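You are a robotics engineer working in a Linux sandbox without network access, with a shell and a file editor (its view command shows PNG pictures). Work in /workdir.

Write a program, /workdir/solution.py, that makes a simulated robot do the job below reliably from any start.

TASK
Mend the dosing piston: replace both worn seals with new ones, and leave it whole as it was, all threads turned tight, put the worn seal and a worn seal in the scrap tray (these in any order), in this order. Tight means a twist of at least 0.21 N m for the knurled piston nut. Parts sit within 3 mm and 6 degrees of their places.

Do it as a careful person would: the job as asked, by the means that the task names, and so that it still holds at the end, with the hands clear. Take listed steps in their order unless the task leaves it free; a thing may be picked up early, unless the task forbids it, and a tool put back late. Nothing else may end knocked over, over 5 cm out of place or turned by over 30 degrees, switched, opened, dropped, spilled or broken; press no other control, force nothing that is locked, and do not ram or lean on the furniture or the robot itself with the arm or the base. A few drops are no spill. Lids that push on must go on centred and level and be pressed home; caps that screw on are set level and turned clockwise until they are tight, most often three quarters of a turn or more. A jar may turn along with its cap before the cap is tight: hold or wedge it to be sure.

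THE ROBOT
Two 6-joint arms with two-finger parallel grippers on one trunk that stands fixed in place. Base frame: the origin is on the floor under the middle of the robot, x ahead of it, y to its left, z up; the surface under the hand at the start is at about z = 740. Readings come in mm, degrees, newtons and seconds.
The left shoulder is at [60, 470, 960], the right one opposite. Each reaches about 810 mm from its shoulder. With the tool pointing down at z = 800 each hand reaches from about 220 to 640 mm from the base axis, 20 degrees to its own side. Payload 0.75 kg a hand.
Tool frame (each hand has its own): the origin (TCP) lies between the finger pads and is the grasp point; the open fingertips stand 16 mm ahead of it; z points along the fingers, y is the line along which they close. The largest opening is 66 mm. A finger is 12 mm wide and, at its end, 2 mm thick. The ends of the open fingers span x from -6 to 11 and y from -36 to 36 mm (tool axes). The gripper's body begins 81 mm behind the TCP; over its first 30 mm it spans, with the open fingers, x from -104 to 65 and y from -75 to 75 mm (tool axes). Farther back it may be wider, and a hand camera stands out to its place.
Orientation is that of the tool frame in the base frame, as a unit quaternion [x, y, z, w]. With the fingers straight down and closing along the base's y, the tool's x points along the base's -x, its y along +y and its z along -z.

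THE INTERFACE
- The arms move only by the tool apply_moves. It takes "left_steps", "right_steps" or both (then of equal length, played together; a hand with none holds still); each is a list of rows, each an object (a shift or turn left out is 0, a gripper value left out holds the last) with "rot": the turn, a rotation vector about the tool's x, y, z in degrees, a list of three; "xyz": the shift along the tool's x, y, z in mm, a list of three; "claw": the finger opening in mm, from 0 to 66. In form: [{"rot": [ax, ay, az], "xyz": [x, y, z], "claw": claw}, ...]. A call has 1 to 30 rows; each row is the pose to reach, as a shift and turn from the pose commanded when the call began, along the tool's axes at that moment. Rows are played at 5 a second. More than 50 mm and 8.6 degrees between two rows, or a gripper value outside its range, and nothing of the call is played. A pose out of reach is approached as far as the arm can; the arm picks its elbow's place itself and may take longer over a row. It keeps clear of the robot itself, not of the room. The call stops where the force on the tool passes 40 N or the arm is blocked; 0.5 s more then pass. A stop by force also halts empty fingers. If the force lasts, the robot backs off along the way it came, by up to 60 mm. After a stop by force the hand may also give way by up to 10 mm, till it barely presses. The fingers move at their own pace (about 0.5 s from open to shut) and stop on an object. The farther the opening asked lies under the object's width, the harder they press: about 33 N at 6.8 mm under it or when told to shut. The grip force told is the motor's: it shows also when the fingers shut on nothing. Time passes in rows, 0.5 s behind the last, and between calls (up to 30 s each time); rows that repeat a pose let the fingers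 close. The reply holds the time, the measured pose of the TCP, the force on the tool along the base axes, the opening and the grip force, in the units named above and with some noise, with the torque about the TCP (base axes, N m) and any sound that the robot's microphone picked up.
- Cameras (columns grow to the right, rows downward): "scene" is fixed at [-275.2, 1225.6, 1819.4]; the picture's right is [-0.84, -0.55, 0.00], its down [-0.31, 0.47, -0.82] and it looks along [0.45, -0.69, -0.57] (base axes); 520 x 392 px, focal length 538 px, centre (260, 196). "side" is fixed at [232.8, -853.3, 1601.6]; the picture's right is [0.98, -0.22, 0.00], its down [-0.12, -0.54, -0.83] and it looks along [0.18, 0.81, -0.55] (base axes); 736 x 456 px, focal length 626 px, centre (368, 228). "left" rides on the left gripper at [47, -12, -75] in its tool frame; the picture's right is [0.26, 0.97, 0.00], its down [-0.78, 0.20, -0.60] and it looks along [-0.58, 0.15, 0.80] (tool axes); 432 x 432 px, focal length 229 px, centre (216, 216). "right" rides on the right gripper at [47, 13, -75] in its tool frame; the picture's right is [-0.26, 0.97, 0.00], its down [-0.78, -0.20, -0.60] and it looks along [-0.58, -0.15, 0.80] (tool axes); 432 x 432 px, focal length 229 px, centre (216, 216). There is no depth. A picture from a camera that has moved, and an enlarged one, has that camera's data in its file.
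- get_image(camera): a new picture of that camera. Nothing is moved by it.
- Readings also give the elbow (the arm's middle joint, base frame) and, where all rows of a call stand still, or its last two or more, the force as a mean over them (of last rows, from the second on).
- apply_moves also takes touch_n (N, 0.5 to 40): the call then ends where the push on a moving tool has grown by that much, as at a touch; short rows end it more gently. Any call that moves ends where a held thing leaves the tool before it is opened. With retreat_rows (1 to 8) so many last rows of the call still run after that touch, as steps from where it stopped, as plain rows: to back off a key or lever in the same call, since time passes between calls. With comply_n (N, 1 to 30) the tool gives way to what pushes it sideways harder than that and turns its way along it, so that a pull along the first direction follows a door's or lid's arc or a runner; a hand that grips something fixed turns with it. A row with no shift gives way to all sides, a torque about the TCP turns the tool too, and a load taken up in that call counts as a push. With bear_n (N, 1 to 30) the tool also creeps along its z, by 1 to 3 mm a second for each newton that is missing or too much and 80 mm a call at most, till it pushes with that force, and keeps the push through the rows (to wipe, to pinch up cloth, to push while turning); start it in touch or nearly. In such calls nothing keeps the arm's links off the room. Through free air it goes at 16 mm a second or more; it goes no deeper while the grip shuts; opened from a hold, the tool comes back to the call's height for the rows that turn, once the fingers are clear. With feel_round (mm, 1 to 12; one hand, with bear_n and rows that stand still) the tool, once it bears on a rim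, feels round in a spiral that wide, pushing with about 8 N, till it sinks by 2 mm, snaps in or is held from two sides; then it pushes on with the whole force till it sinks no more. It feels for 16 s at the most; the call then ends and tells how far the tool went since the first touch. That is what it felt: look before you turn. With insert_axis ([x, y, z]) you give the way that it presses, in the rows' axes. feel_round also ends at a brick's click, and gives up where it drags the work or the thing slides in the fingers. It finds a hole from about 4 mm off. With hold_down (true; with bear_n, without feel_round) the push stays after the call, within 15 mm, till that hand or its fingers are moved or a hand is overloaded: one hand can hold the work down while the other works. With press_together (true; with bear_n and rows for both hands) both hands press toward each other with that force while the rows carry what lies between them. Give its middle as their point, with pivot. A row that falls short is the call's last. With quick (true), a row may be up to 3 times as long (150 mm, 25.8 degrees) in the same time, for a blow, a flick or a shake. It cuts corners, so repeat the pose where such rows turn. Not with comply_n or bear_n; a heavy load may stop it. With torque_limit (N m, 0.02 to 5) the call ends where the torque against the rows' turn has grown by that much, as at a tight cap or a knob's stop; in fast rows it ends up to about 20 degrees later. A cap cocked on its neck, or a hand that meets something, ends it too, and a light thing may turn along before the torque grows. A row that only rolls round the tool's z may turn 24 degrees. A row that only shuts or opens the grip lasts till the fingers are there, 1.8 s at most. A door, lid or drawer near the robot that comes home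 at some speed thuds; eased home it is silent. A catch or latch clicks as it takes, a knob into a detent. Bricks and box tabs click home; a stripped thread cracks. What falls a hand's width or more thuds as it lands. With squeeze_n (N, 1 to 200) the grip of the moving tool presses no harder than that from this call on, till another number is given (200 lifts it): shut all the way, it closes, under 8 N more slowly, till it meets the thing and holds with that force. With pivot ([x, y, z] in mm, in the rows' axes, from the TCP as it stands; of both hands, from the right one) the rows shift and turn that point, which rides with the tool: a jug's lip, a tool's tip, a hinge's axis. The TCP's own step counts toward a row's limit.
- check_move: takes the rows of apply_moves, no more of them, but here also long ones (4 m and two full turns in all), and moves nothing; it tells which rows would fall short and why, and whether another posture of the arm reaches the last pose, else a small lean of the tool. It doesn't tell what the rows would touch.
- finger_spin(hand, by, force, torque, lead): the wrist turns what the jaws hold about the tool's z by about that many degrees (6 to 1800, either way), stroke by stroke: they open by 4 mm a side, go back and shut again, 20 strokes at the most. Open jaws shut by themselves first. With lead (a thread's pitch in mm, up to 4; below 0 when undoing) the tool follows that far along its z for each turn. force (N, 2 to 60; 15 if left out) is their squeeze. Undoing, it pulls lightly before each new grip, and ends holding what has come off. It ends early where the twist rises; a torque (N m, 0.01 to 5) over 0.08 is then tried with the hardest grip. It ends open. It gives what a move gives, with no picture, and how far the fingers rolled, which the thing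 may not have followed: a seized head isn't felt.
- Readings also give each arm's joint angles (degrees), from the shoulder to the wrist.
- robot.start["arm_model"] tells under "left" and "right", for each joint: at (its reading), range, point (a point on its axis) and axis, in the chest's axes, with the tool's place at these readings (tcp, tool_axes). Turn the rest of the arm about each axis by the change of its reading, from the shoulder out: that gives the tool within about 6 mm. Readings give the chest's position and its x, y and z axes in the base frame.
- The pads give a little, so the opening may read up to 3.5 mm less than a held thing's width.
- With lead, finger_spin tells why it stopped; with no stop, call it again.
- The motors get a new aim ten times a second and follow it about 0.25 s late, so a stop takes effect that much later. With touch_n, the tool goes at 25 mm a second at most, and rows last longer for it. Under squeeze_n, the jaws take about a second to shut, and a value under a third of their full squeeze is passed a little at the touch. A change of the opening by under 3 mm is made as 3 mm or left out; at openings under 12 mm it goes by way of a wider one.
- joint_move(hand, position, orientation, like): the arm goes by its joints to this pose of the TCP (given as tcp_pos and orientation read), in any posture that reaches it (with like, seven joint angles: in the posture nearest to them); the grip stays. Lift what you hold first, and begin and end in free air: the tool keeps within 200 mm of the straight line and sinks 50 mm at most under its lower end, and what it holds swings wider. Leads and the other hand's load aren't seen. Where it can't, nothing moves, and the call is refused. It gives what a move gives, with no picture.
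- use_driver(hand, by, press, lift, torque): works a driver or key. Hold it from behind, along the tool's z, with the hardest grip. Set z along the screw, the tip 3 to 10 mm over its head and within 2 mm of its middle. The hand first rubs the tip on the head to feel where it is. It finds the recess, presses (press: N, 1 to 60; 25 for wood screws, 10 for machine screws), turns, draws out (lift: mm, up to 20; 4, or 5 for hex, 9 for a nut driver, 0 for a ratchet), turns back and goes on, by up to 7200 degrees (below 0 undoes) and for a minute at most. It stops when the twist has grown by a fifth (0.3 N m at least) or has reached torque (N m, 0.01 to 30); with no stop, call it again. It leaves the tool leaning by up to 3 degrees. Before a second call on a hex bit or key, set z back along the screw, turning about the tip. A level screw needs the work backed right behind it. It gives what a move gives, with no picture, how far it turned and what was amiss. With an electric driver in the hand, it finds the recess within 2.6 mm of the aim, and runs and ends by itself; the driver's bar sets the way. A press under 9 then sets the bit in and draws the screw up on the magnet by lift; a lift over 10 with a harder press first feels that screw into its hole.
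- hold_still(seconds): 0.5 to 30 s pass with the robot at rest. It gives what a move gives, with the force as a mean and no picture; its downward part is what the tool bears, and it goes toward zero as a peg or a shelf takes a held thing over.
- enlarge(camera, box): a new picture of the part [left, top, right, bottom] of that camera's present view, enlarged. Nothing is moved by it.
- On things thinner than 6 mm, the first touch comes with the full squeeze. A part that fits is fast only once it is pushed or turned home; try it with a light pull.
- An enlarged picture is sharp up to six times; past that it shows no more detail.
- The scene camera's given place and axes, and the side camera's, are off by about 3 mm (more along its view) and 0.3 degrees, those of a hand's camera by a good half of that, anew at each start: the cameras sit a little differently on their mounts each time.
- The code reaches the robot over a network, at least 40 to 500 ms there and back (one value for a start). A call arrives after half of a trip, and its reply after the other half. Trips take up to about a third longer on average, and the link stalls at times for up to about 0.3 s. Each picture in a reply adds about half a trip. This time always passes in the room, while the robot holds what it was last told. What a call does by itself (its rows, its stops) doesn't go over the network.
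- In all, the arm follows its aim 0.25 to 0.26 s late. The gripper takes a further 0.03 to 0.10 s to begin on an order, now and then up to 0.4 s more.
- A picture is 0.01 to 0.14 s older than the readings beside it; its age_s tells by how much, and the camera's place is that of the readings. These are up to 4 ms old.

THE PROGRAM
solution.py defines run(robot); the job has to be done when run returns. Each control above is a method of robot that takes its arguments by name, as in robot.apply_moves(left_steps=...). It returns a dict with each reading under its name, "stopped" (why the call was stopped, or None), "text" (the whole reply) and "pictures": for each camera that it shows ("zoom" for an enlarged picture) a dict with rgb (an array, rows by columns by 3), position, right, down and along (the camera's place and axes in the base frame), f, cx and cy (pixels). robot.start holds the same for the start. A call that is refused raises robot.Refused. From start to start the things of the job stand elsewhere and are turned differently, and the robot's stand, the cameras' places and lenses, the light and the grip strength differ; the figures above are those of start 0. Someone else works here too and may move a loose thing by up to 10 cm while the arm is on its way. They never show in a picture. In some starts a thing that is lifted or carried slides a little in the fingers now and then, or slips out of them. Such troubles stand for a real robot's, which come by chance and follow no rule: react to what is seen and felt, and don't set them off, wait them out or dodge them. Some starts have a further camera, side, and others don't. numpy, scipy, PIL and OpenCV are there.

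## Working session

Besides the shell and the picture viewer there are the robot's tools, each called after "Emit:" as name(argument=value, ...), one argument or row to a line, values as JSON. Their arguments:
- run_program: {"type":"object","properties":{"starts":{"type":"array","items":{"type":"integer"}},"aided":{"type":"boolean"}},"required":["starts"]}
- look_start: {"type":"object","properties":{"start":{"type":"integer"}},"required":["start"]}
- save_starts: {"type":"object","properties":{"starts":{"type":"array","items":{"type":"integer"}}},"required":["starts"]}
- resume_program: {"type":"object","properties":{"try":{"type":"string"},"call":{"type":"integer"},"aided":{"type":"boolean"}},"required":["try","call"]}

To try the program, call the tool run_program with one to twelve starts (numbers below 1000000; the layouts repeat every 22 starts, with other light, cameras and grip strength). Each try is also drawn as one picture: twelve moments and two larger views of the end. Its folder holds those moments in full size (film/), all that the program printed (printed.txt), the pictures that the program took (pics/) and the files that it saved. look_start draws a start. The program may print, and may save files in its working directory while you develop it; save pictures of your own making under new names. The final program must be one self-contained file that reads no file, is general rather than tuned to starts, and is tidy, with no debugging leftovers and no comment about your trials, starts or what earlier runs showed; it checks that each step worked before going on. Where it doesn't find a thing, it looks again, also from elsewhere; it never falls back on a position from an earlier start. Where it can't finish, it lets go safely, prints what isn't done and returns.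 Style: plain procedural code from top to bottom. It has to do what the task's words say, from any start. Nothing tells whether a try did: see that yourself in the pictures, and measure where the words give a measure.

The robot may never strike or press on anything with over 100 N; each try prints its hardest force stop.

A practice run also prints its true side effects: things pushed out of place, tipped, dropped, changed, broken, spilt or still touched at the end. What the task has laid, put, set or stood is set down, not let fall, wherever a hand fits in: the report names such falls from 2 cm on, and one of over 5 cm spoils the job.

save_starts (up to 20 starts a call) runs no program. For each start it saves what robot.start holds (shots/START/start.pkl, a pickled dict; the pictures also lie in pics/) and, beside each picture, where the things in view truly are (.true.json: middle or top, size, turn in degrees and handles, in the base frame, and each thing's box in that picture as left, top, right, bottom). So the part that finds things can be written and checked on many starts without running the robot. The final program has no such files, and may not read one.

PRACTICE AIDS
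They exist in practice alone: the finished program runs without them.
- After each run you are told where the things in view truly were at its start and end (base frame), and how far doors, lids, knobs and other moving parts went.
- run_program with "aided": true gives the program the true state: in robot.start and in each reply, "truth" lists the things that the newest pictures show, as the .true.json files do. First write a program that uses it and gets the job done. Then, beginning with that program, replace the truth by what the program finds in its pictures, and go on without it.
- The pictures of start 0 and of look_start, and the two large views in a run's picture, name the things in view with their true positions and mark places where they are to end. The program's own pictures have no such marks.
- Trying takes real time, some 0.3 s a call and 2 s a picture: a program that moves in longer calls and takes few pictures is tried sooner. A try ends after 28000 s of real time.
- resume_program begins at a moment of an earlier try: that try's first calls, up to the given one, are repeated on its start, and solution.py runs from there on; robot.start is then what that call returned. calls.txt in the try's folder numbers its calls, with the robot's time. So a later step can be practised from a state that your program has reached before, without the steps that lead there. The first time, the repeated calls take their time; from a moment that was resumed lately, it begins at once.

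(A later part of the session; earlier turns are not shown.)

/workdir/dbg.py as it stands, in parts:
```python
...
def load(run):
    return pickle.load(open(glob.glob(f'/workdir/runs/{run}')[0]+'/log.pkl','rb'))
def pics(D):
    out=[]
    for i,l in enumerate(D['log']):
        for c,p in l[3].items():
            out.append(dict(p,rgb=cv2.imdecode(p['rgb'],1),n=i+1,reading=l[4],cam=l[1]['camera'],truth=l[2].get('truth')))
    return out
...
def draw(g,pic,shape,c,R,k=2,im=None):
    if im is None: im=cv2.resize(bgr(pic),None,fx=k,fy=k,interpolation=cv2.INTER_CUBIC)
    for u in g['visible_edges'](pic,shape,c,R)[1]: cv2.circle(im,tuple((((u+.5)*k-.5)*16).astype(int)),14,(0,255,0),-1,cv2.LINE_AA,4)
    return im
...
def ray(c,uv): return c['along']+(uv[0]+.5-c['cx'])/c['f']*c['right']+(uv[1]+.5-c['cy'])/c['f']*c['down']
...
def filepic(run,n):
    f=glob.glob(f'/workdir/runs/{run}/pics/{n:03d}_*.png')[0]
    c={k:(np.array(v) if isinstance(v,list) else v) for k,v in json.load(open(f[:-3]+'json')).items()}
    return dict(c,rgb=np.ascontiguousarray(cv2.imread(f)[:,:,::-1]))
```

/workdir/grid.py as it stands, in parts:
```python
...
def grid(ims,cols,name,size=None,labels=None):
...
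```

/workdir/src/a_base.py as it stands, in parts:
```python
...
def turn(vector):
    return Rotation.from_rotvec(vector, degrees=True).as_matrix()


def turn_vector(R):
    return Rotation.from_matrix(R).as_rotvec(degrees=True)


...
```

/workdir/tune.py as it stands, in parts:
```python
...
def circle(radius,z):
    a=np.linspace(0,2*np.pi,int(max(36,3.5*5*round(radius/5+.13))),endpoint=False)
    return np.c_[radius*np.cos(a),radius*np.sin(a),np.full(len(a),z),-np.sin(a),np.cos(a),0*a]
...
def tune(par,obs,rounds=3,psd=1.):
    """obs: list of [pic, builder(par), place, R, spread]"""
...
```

View /workdir/v/a.jpg

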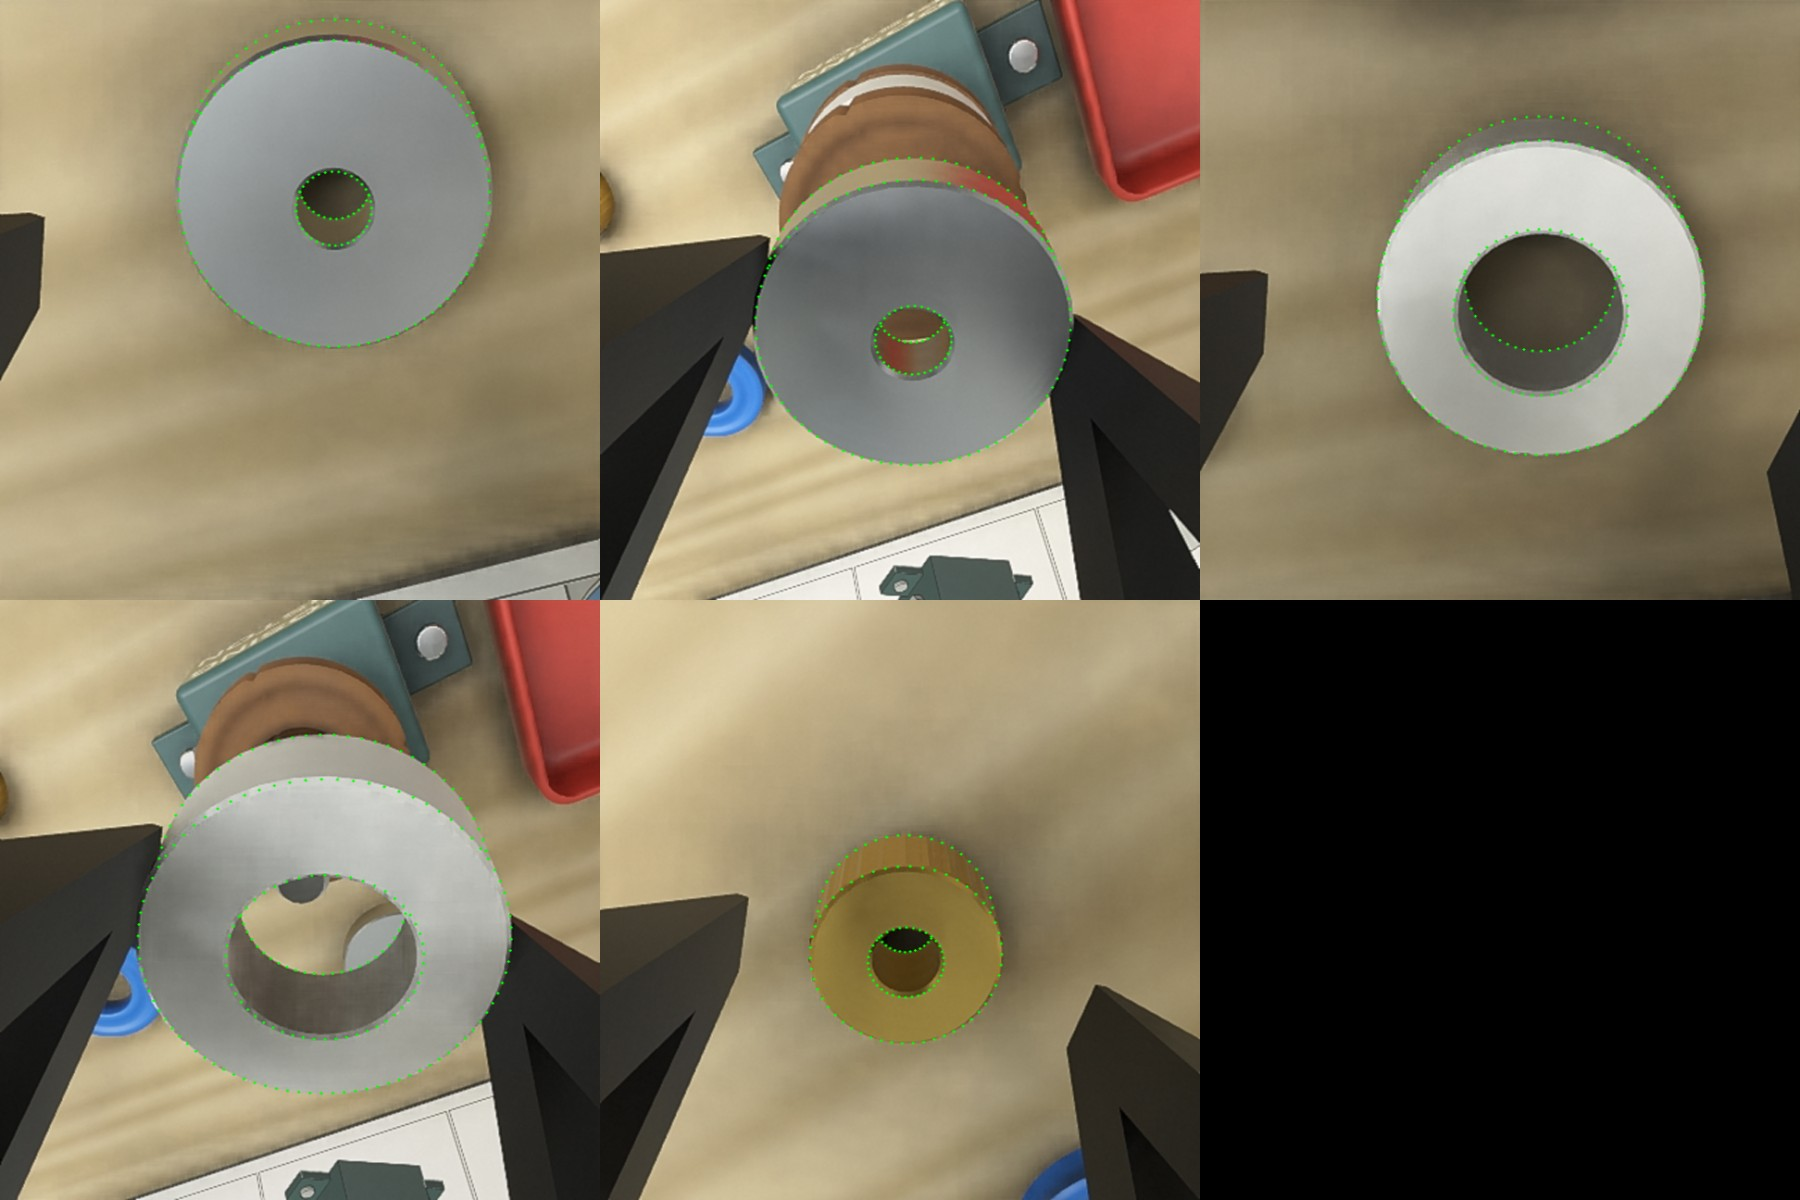

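```bash
cd /workdir; cat > an14.py <<'E'
from tune import *
def part(R,Ri,h,c,ci,z=0):
    E=[circle(R-c,z+h),circle(R,z+h-c),circle(R,z+c),circle(Ri+ci,z+h),circle(Ri,z+h-ci),circle(Ri,z+ci)]
    return E,[(R-.02,Ri+.02,z+max(c,ci),z+h-max(c,ci)),(R-c-.02,Ri+ci+.02,z,z+h)]
def mk(R,h):
    def b(p):
        E,Rg=part(R,p['ri'],h,p['c'],p['ci']); return dict(edges=np.vstack(E),rings=Rg)
    return b
def at(pic,uv,z,h):
    d=ray(pic,np.array(uv)*432/400); return pic['position']+d*(z-pic['position'][2])/d[2]-[0,0,h]
F=lambda n:filepic('009_start4',n)
if __name__=='__main__':
    ims=[]
    for R,h,par,ob in ((23,11,dict(ri=5.5,c=.8,ci=.8),[(112,(222,138),751),(95,(208,227),893)]),
                     (24.5,16,dict(ri=12.3,c=.8,ci=.8),[(184,(228,208),756),(170,(215,233),900)]),
                     (15,16,dict(ri=5.2,c=.8,ci=.8),[(73,(203,240),756),(57,(208,240),915),(69,(208,240),756)])):
        obs=[[F(n),mk(R,h),at(F(n),uv,z,h),np.eye(3),[10,10,15,7,7,0]] for n,uv,z in ob]
        par=tune(par,obs,4,.4)
        for o in obs: print(o[2],turn_vector(o[3])); ims.append(draw(globals(),o[0],o[1](par),o[2],o[3],2)[100:800,100:800])
    grid(ims[:6],3,'v/a.jpg',600)
E
time python3 an14.py
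```

```text
q [0.55 0.71]
q [0.71 0.82]
q [0.71 0.82]
q [0.71 0.82]
ri=5.46(0.05) c=0.55(0.05) ci=0.59(0.07)
[544.6  103.56 743.28] [ 0.5 -1.9 -0. ]
[441.62 112.34 891.14] [ 0.24 -2.06 -0.  ]
q [0.69 0.67]
q [0.75 0.72]
q [0.75 0.72]
q [0.75 0.72]
ri=12.39(0.04) c=0.58(0.05) ci=0.60(0.06)
[548.49 187.32 743.75] [ 0.54 -1.98 -0.  ]
[439.05 115.99 895.64] [ 2.05 -0.52  0.  ]
q [0.72 0.24 0.09]
q [0.77 0.25 0.1 ]
q [0.77 0.25 0.1 ]
q [0.77 0.25 0.09]
ri=5.31(0.07) c=0.57(0.09) ci=0.63(0.09)
[414.35 -11.72 744.19] [-0.16 -1.84  0.  ]
[430.07 130.44 891.12] [ 2.99  2.6  -0.01]
[450.62  15.95 747.52] [-0.16 -0.12 -0.  ]
real	0m6.419s
user	0m6.324s
sys	0m0.404s
```

View /workdir/v/a.jpg

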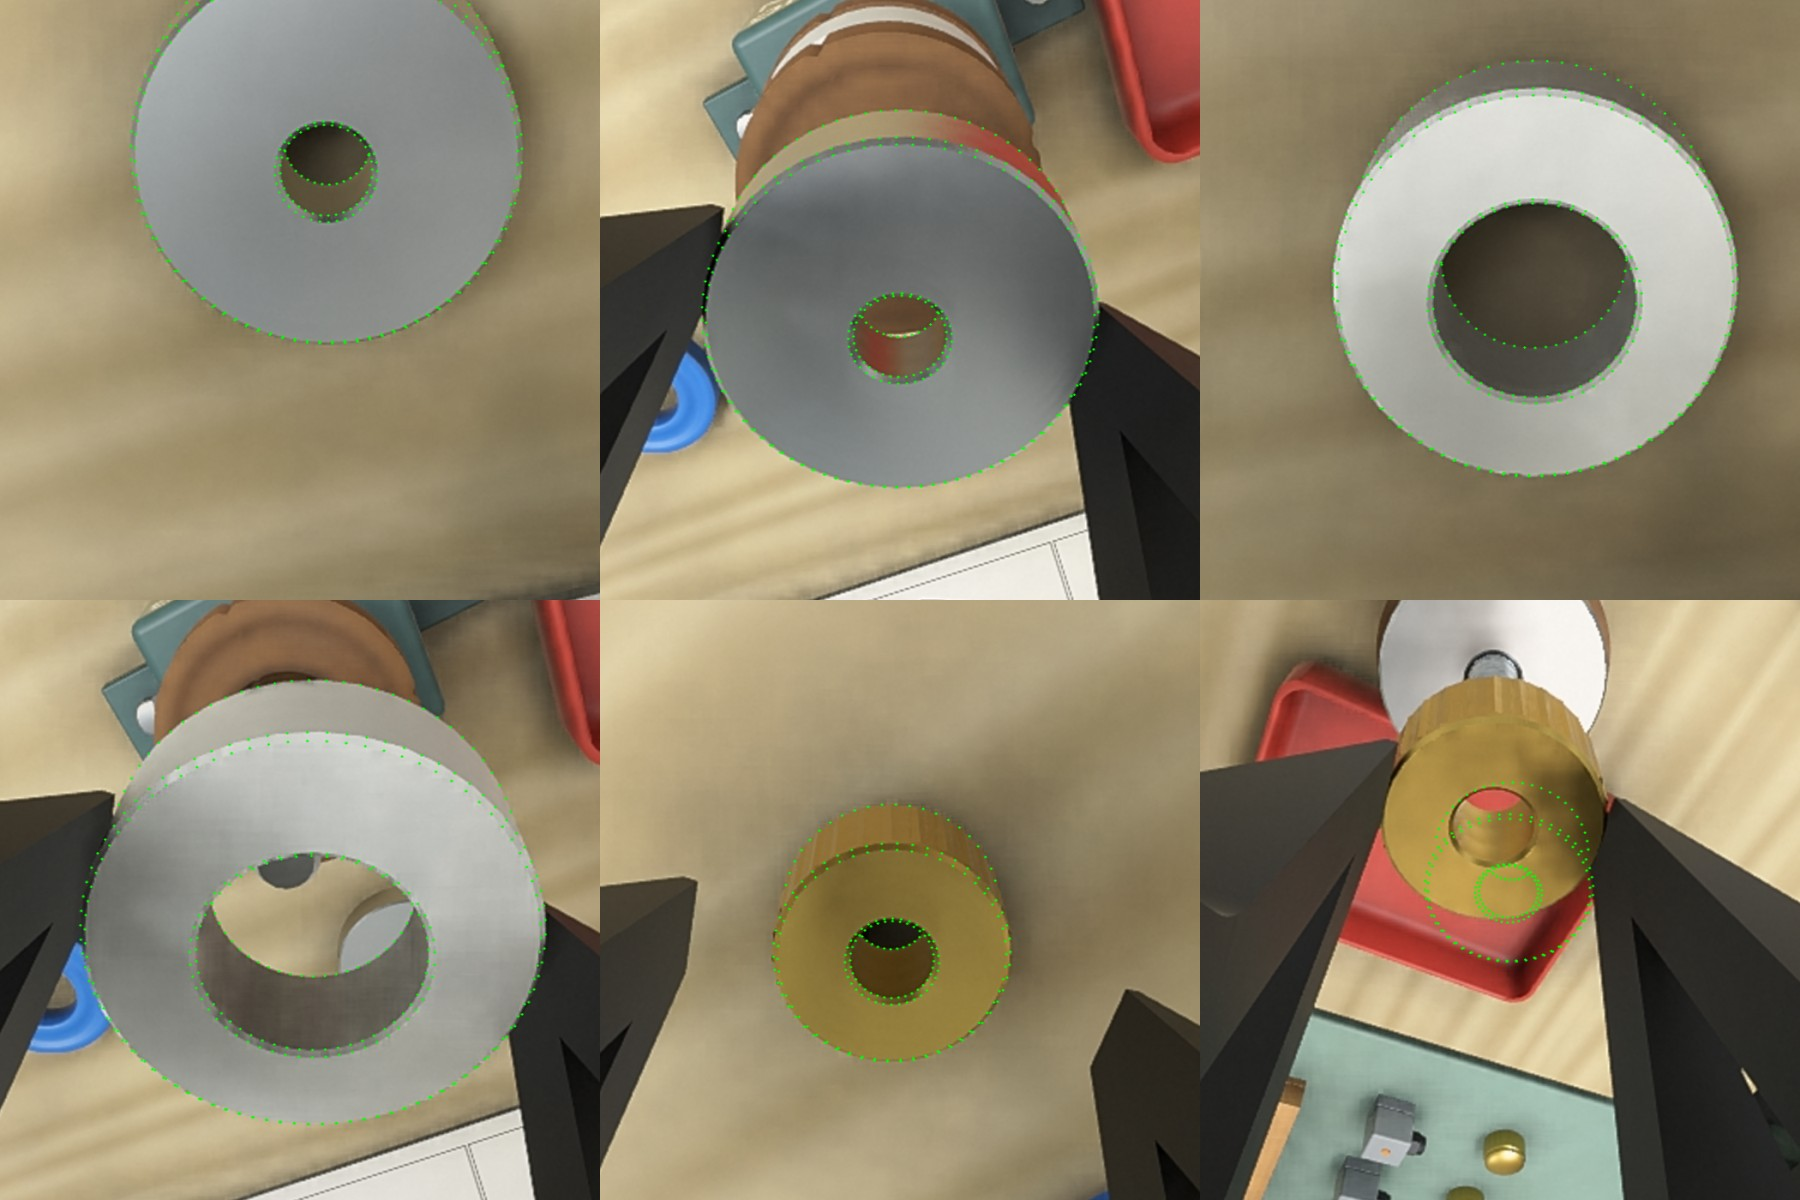

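```bash
cd /workdir; cat > an15.py <<'E'
from tune import *
from an14 import part,at,F
def seal(z,ri=12.3): return [circle(25,z+10),circle(25,z+1),circle(ri,z+10),circle(ri,z+1)],[(24.98,ri+.02,z+1,z+10)]
def stack(n):
    def b(p):
        E=[circle(23-p['fc'],0),circle(23,-p['fc']),circle(23,p['fb']),circle(p['sr'],p['sz']),circle(12,p['sy']),circle(p['tr'],p['tz']),circle(p['ur'],p['uz'])]
        Rg=[(22.98,0,p['fb'],-p['fc']),(11.98,0,0,p['sy']),(p['sr']-.02,0,0,p['sz']),(p['ur']-.02,0,0,p['uz']),(p['tr']-.02,0,0,p['tz'])]
        for e,r in [seal(0,p['wi']),part(24.5,12.4,16,.6,.6,11),seal(27,p['wi']),part(23,5.4,11,.6,.6,38),part(15,5.3,16,.6,.6,49)][:n]: E+=e;Rg+=r
        return dict(edges=np.vstack(E),rings=Rg)
    return b
obs=[]
for n,k,uv in ((223,0,(196,263)),(188,1,(197,298)),(153,2,(198,262)),(116,3,(198,240)),(77,4,(202,214))):
    obs.append([F(n),stack(k),at(F(n),uv,881,62),turn([0,-2,0]),[5,5,7,3,3,0]])
for run in ('013_start12','013_start9','013_start5','013_start16'):
    P=pics(load(run))
    for i in (6,7):
        pic=P[i]; t=[t for t in pic['truth'] if t['name']=='guide ring'][0]['centre']
        obs.append([pic,stack(5),np.array([t[0],t[1],815.]),np.eye(3),[18,18,10,7,7,0]])
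par=tune(dict(fc=.6,fb=-7.4,sr=10.7,sz=37,sy=33,tr=4.2,tz=62,ur=5,uz=61,wi=12.4),obs,4,.7)
for o in obs: print(o[2],turn_vector(o[3]))
grid([draw(globals(),o[0],o[1](par),o[2],o[3],2)[50:750,100:800] for o in obs[:6]],3,'v/a.jpg',600)
E
time python3 an15.py
```

```text
q [0.5  0.63 0.54 0.66 0.68 0.71 0.71 0.64 0.66 0.69 0.67 0.78 0.75]
q [0.65 0.66 0.56 0.67 0.68 0.72 0.71 0.64 0.67 0.7  0.68 0.78 0.75]
q [0.71 0.68 0.58 0.67 0.68 0.73 0.71 0.65 0.68 0.71 0.69 0.8  0.75]
q [0.71 0.68 0.6  0.68 0.69 0.73 0.72 0.66 0.68 0.72 0.69 0.8  0.76]
fc=0.11(0.08) fb=-7.79(0.47) sr=10.51(0.06) sz=37.25(0.23) sy=33.35(0.22) tr=4.15(0.02) tz=61.35(0.09) ur=4.88(0.04) uz=59.80(0.14) wi=12.50(0.06)
[443.56 110.68 817.79] [ 0.   -2.37 -0.  ]
[443.41 110.32 818.8 ] [-0.34 -2.43  0.01]
[443.21 110.24 819.22] [-0.63 -2.64  0.01]
[443.59 110.68 819.08] [-0.16 -1.85  0.  ]
[443.4  110.72 818.37] [ 0.03 -2.03 -0.  ]
[393.01 106.55 814.85] [-1.62 -0.52  0.  ]
[392.79 107.15 814.68] [-1.55 -0.62  0.  ]
[ 405.84 -171.15  812.15] [-4.94 -4.82  0.  ]
[ 407.18 -169.69  812.38] [-4.79 -4.77 -0.  ]
[382.7  169.29 817.15] [-0.84  4.69  0.  ]
[382.41 169.36 817.09] [-0.88  4.72 -0.  ]
[431.17  11.11 819.66] [-3.8   4.13 -0.  ]
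[431.88   8.69 819.86] [-3.73  4.15 -0.  ]
real	0m16.872s
user	0m16.763s
sys	0m0.548s
```

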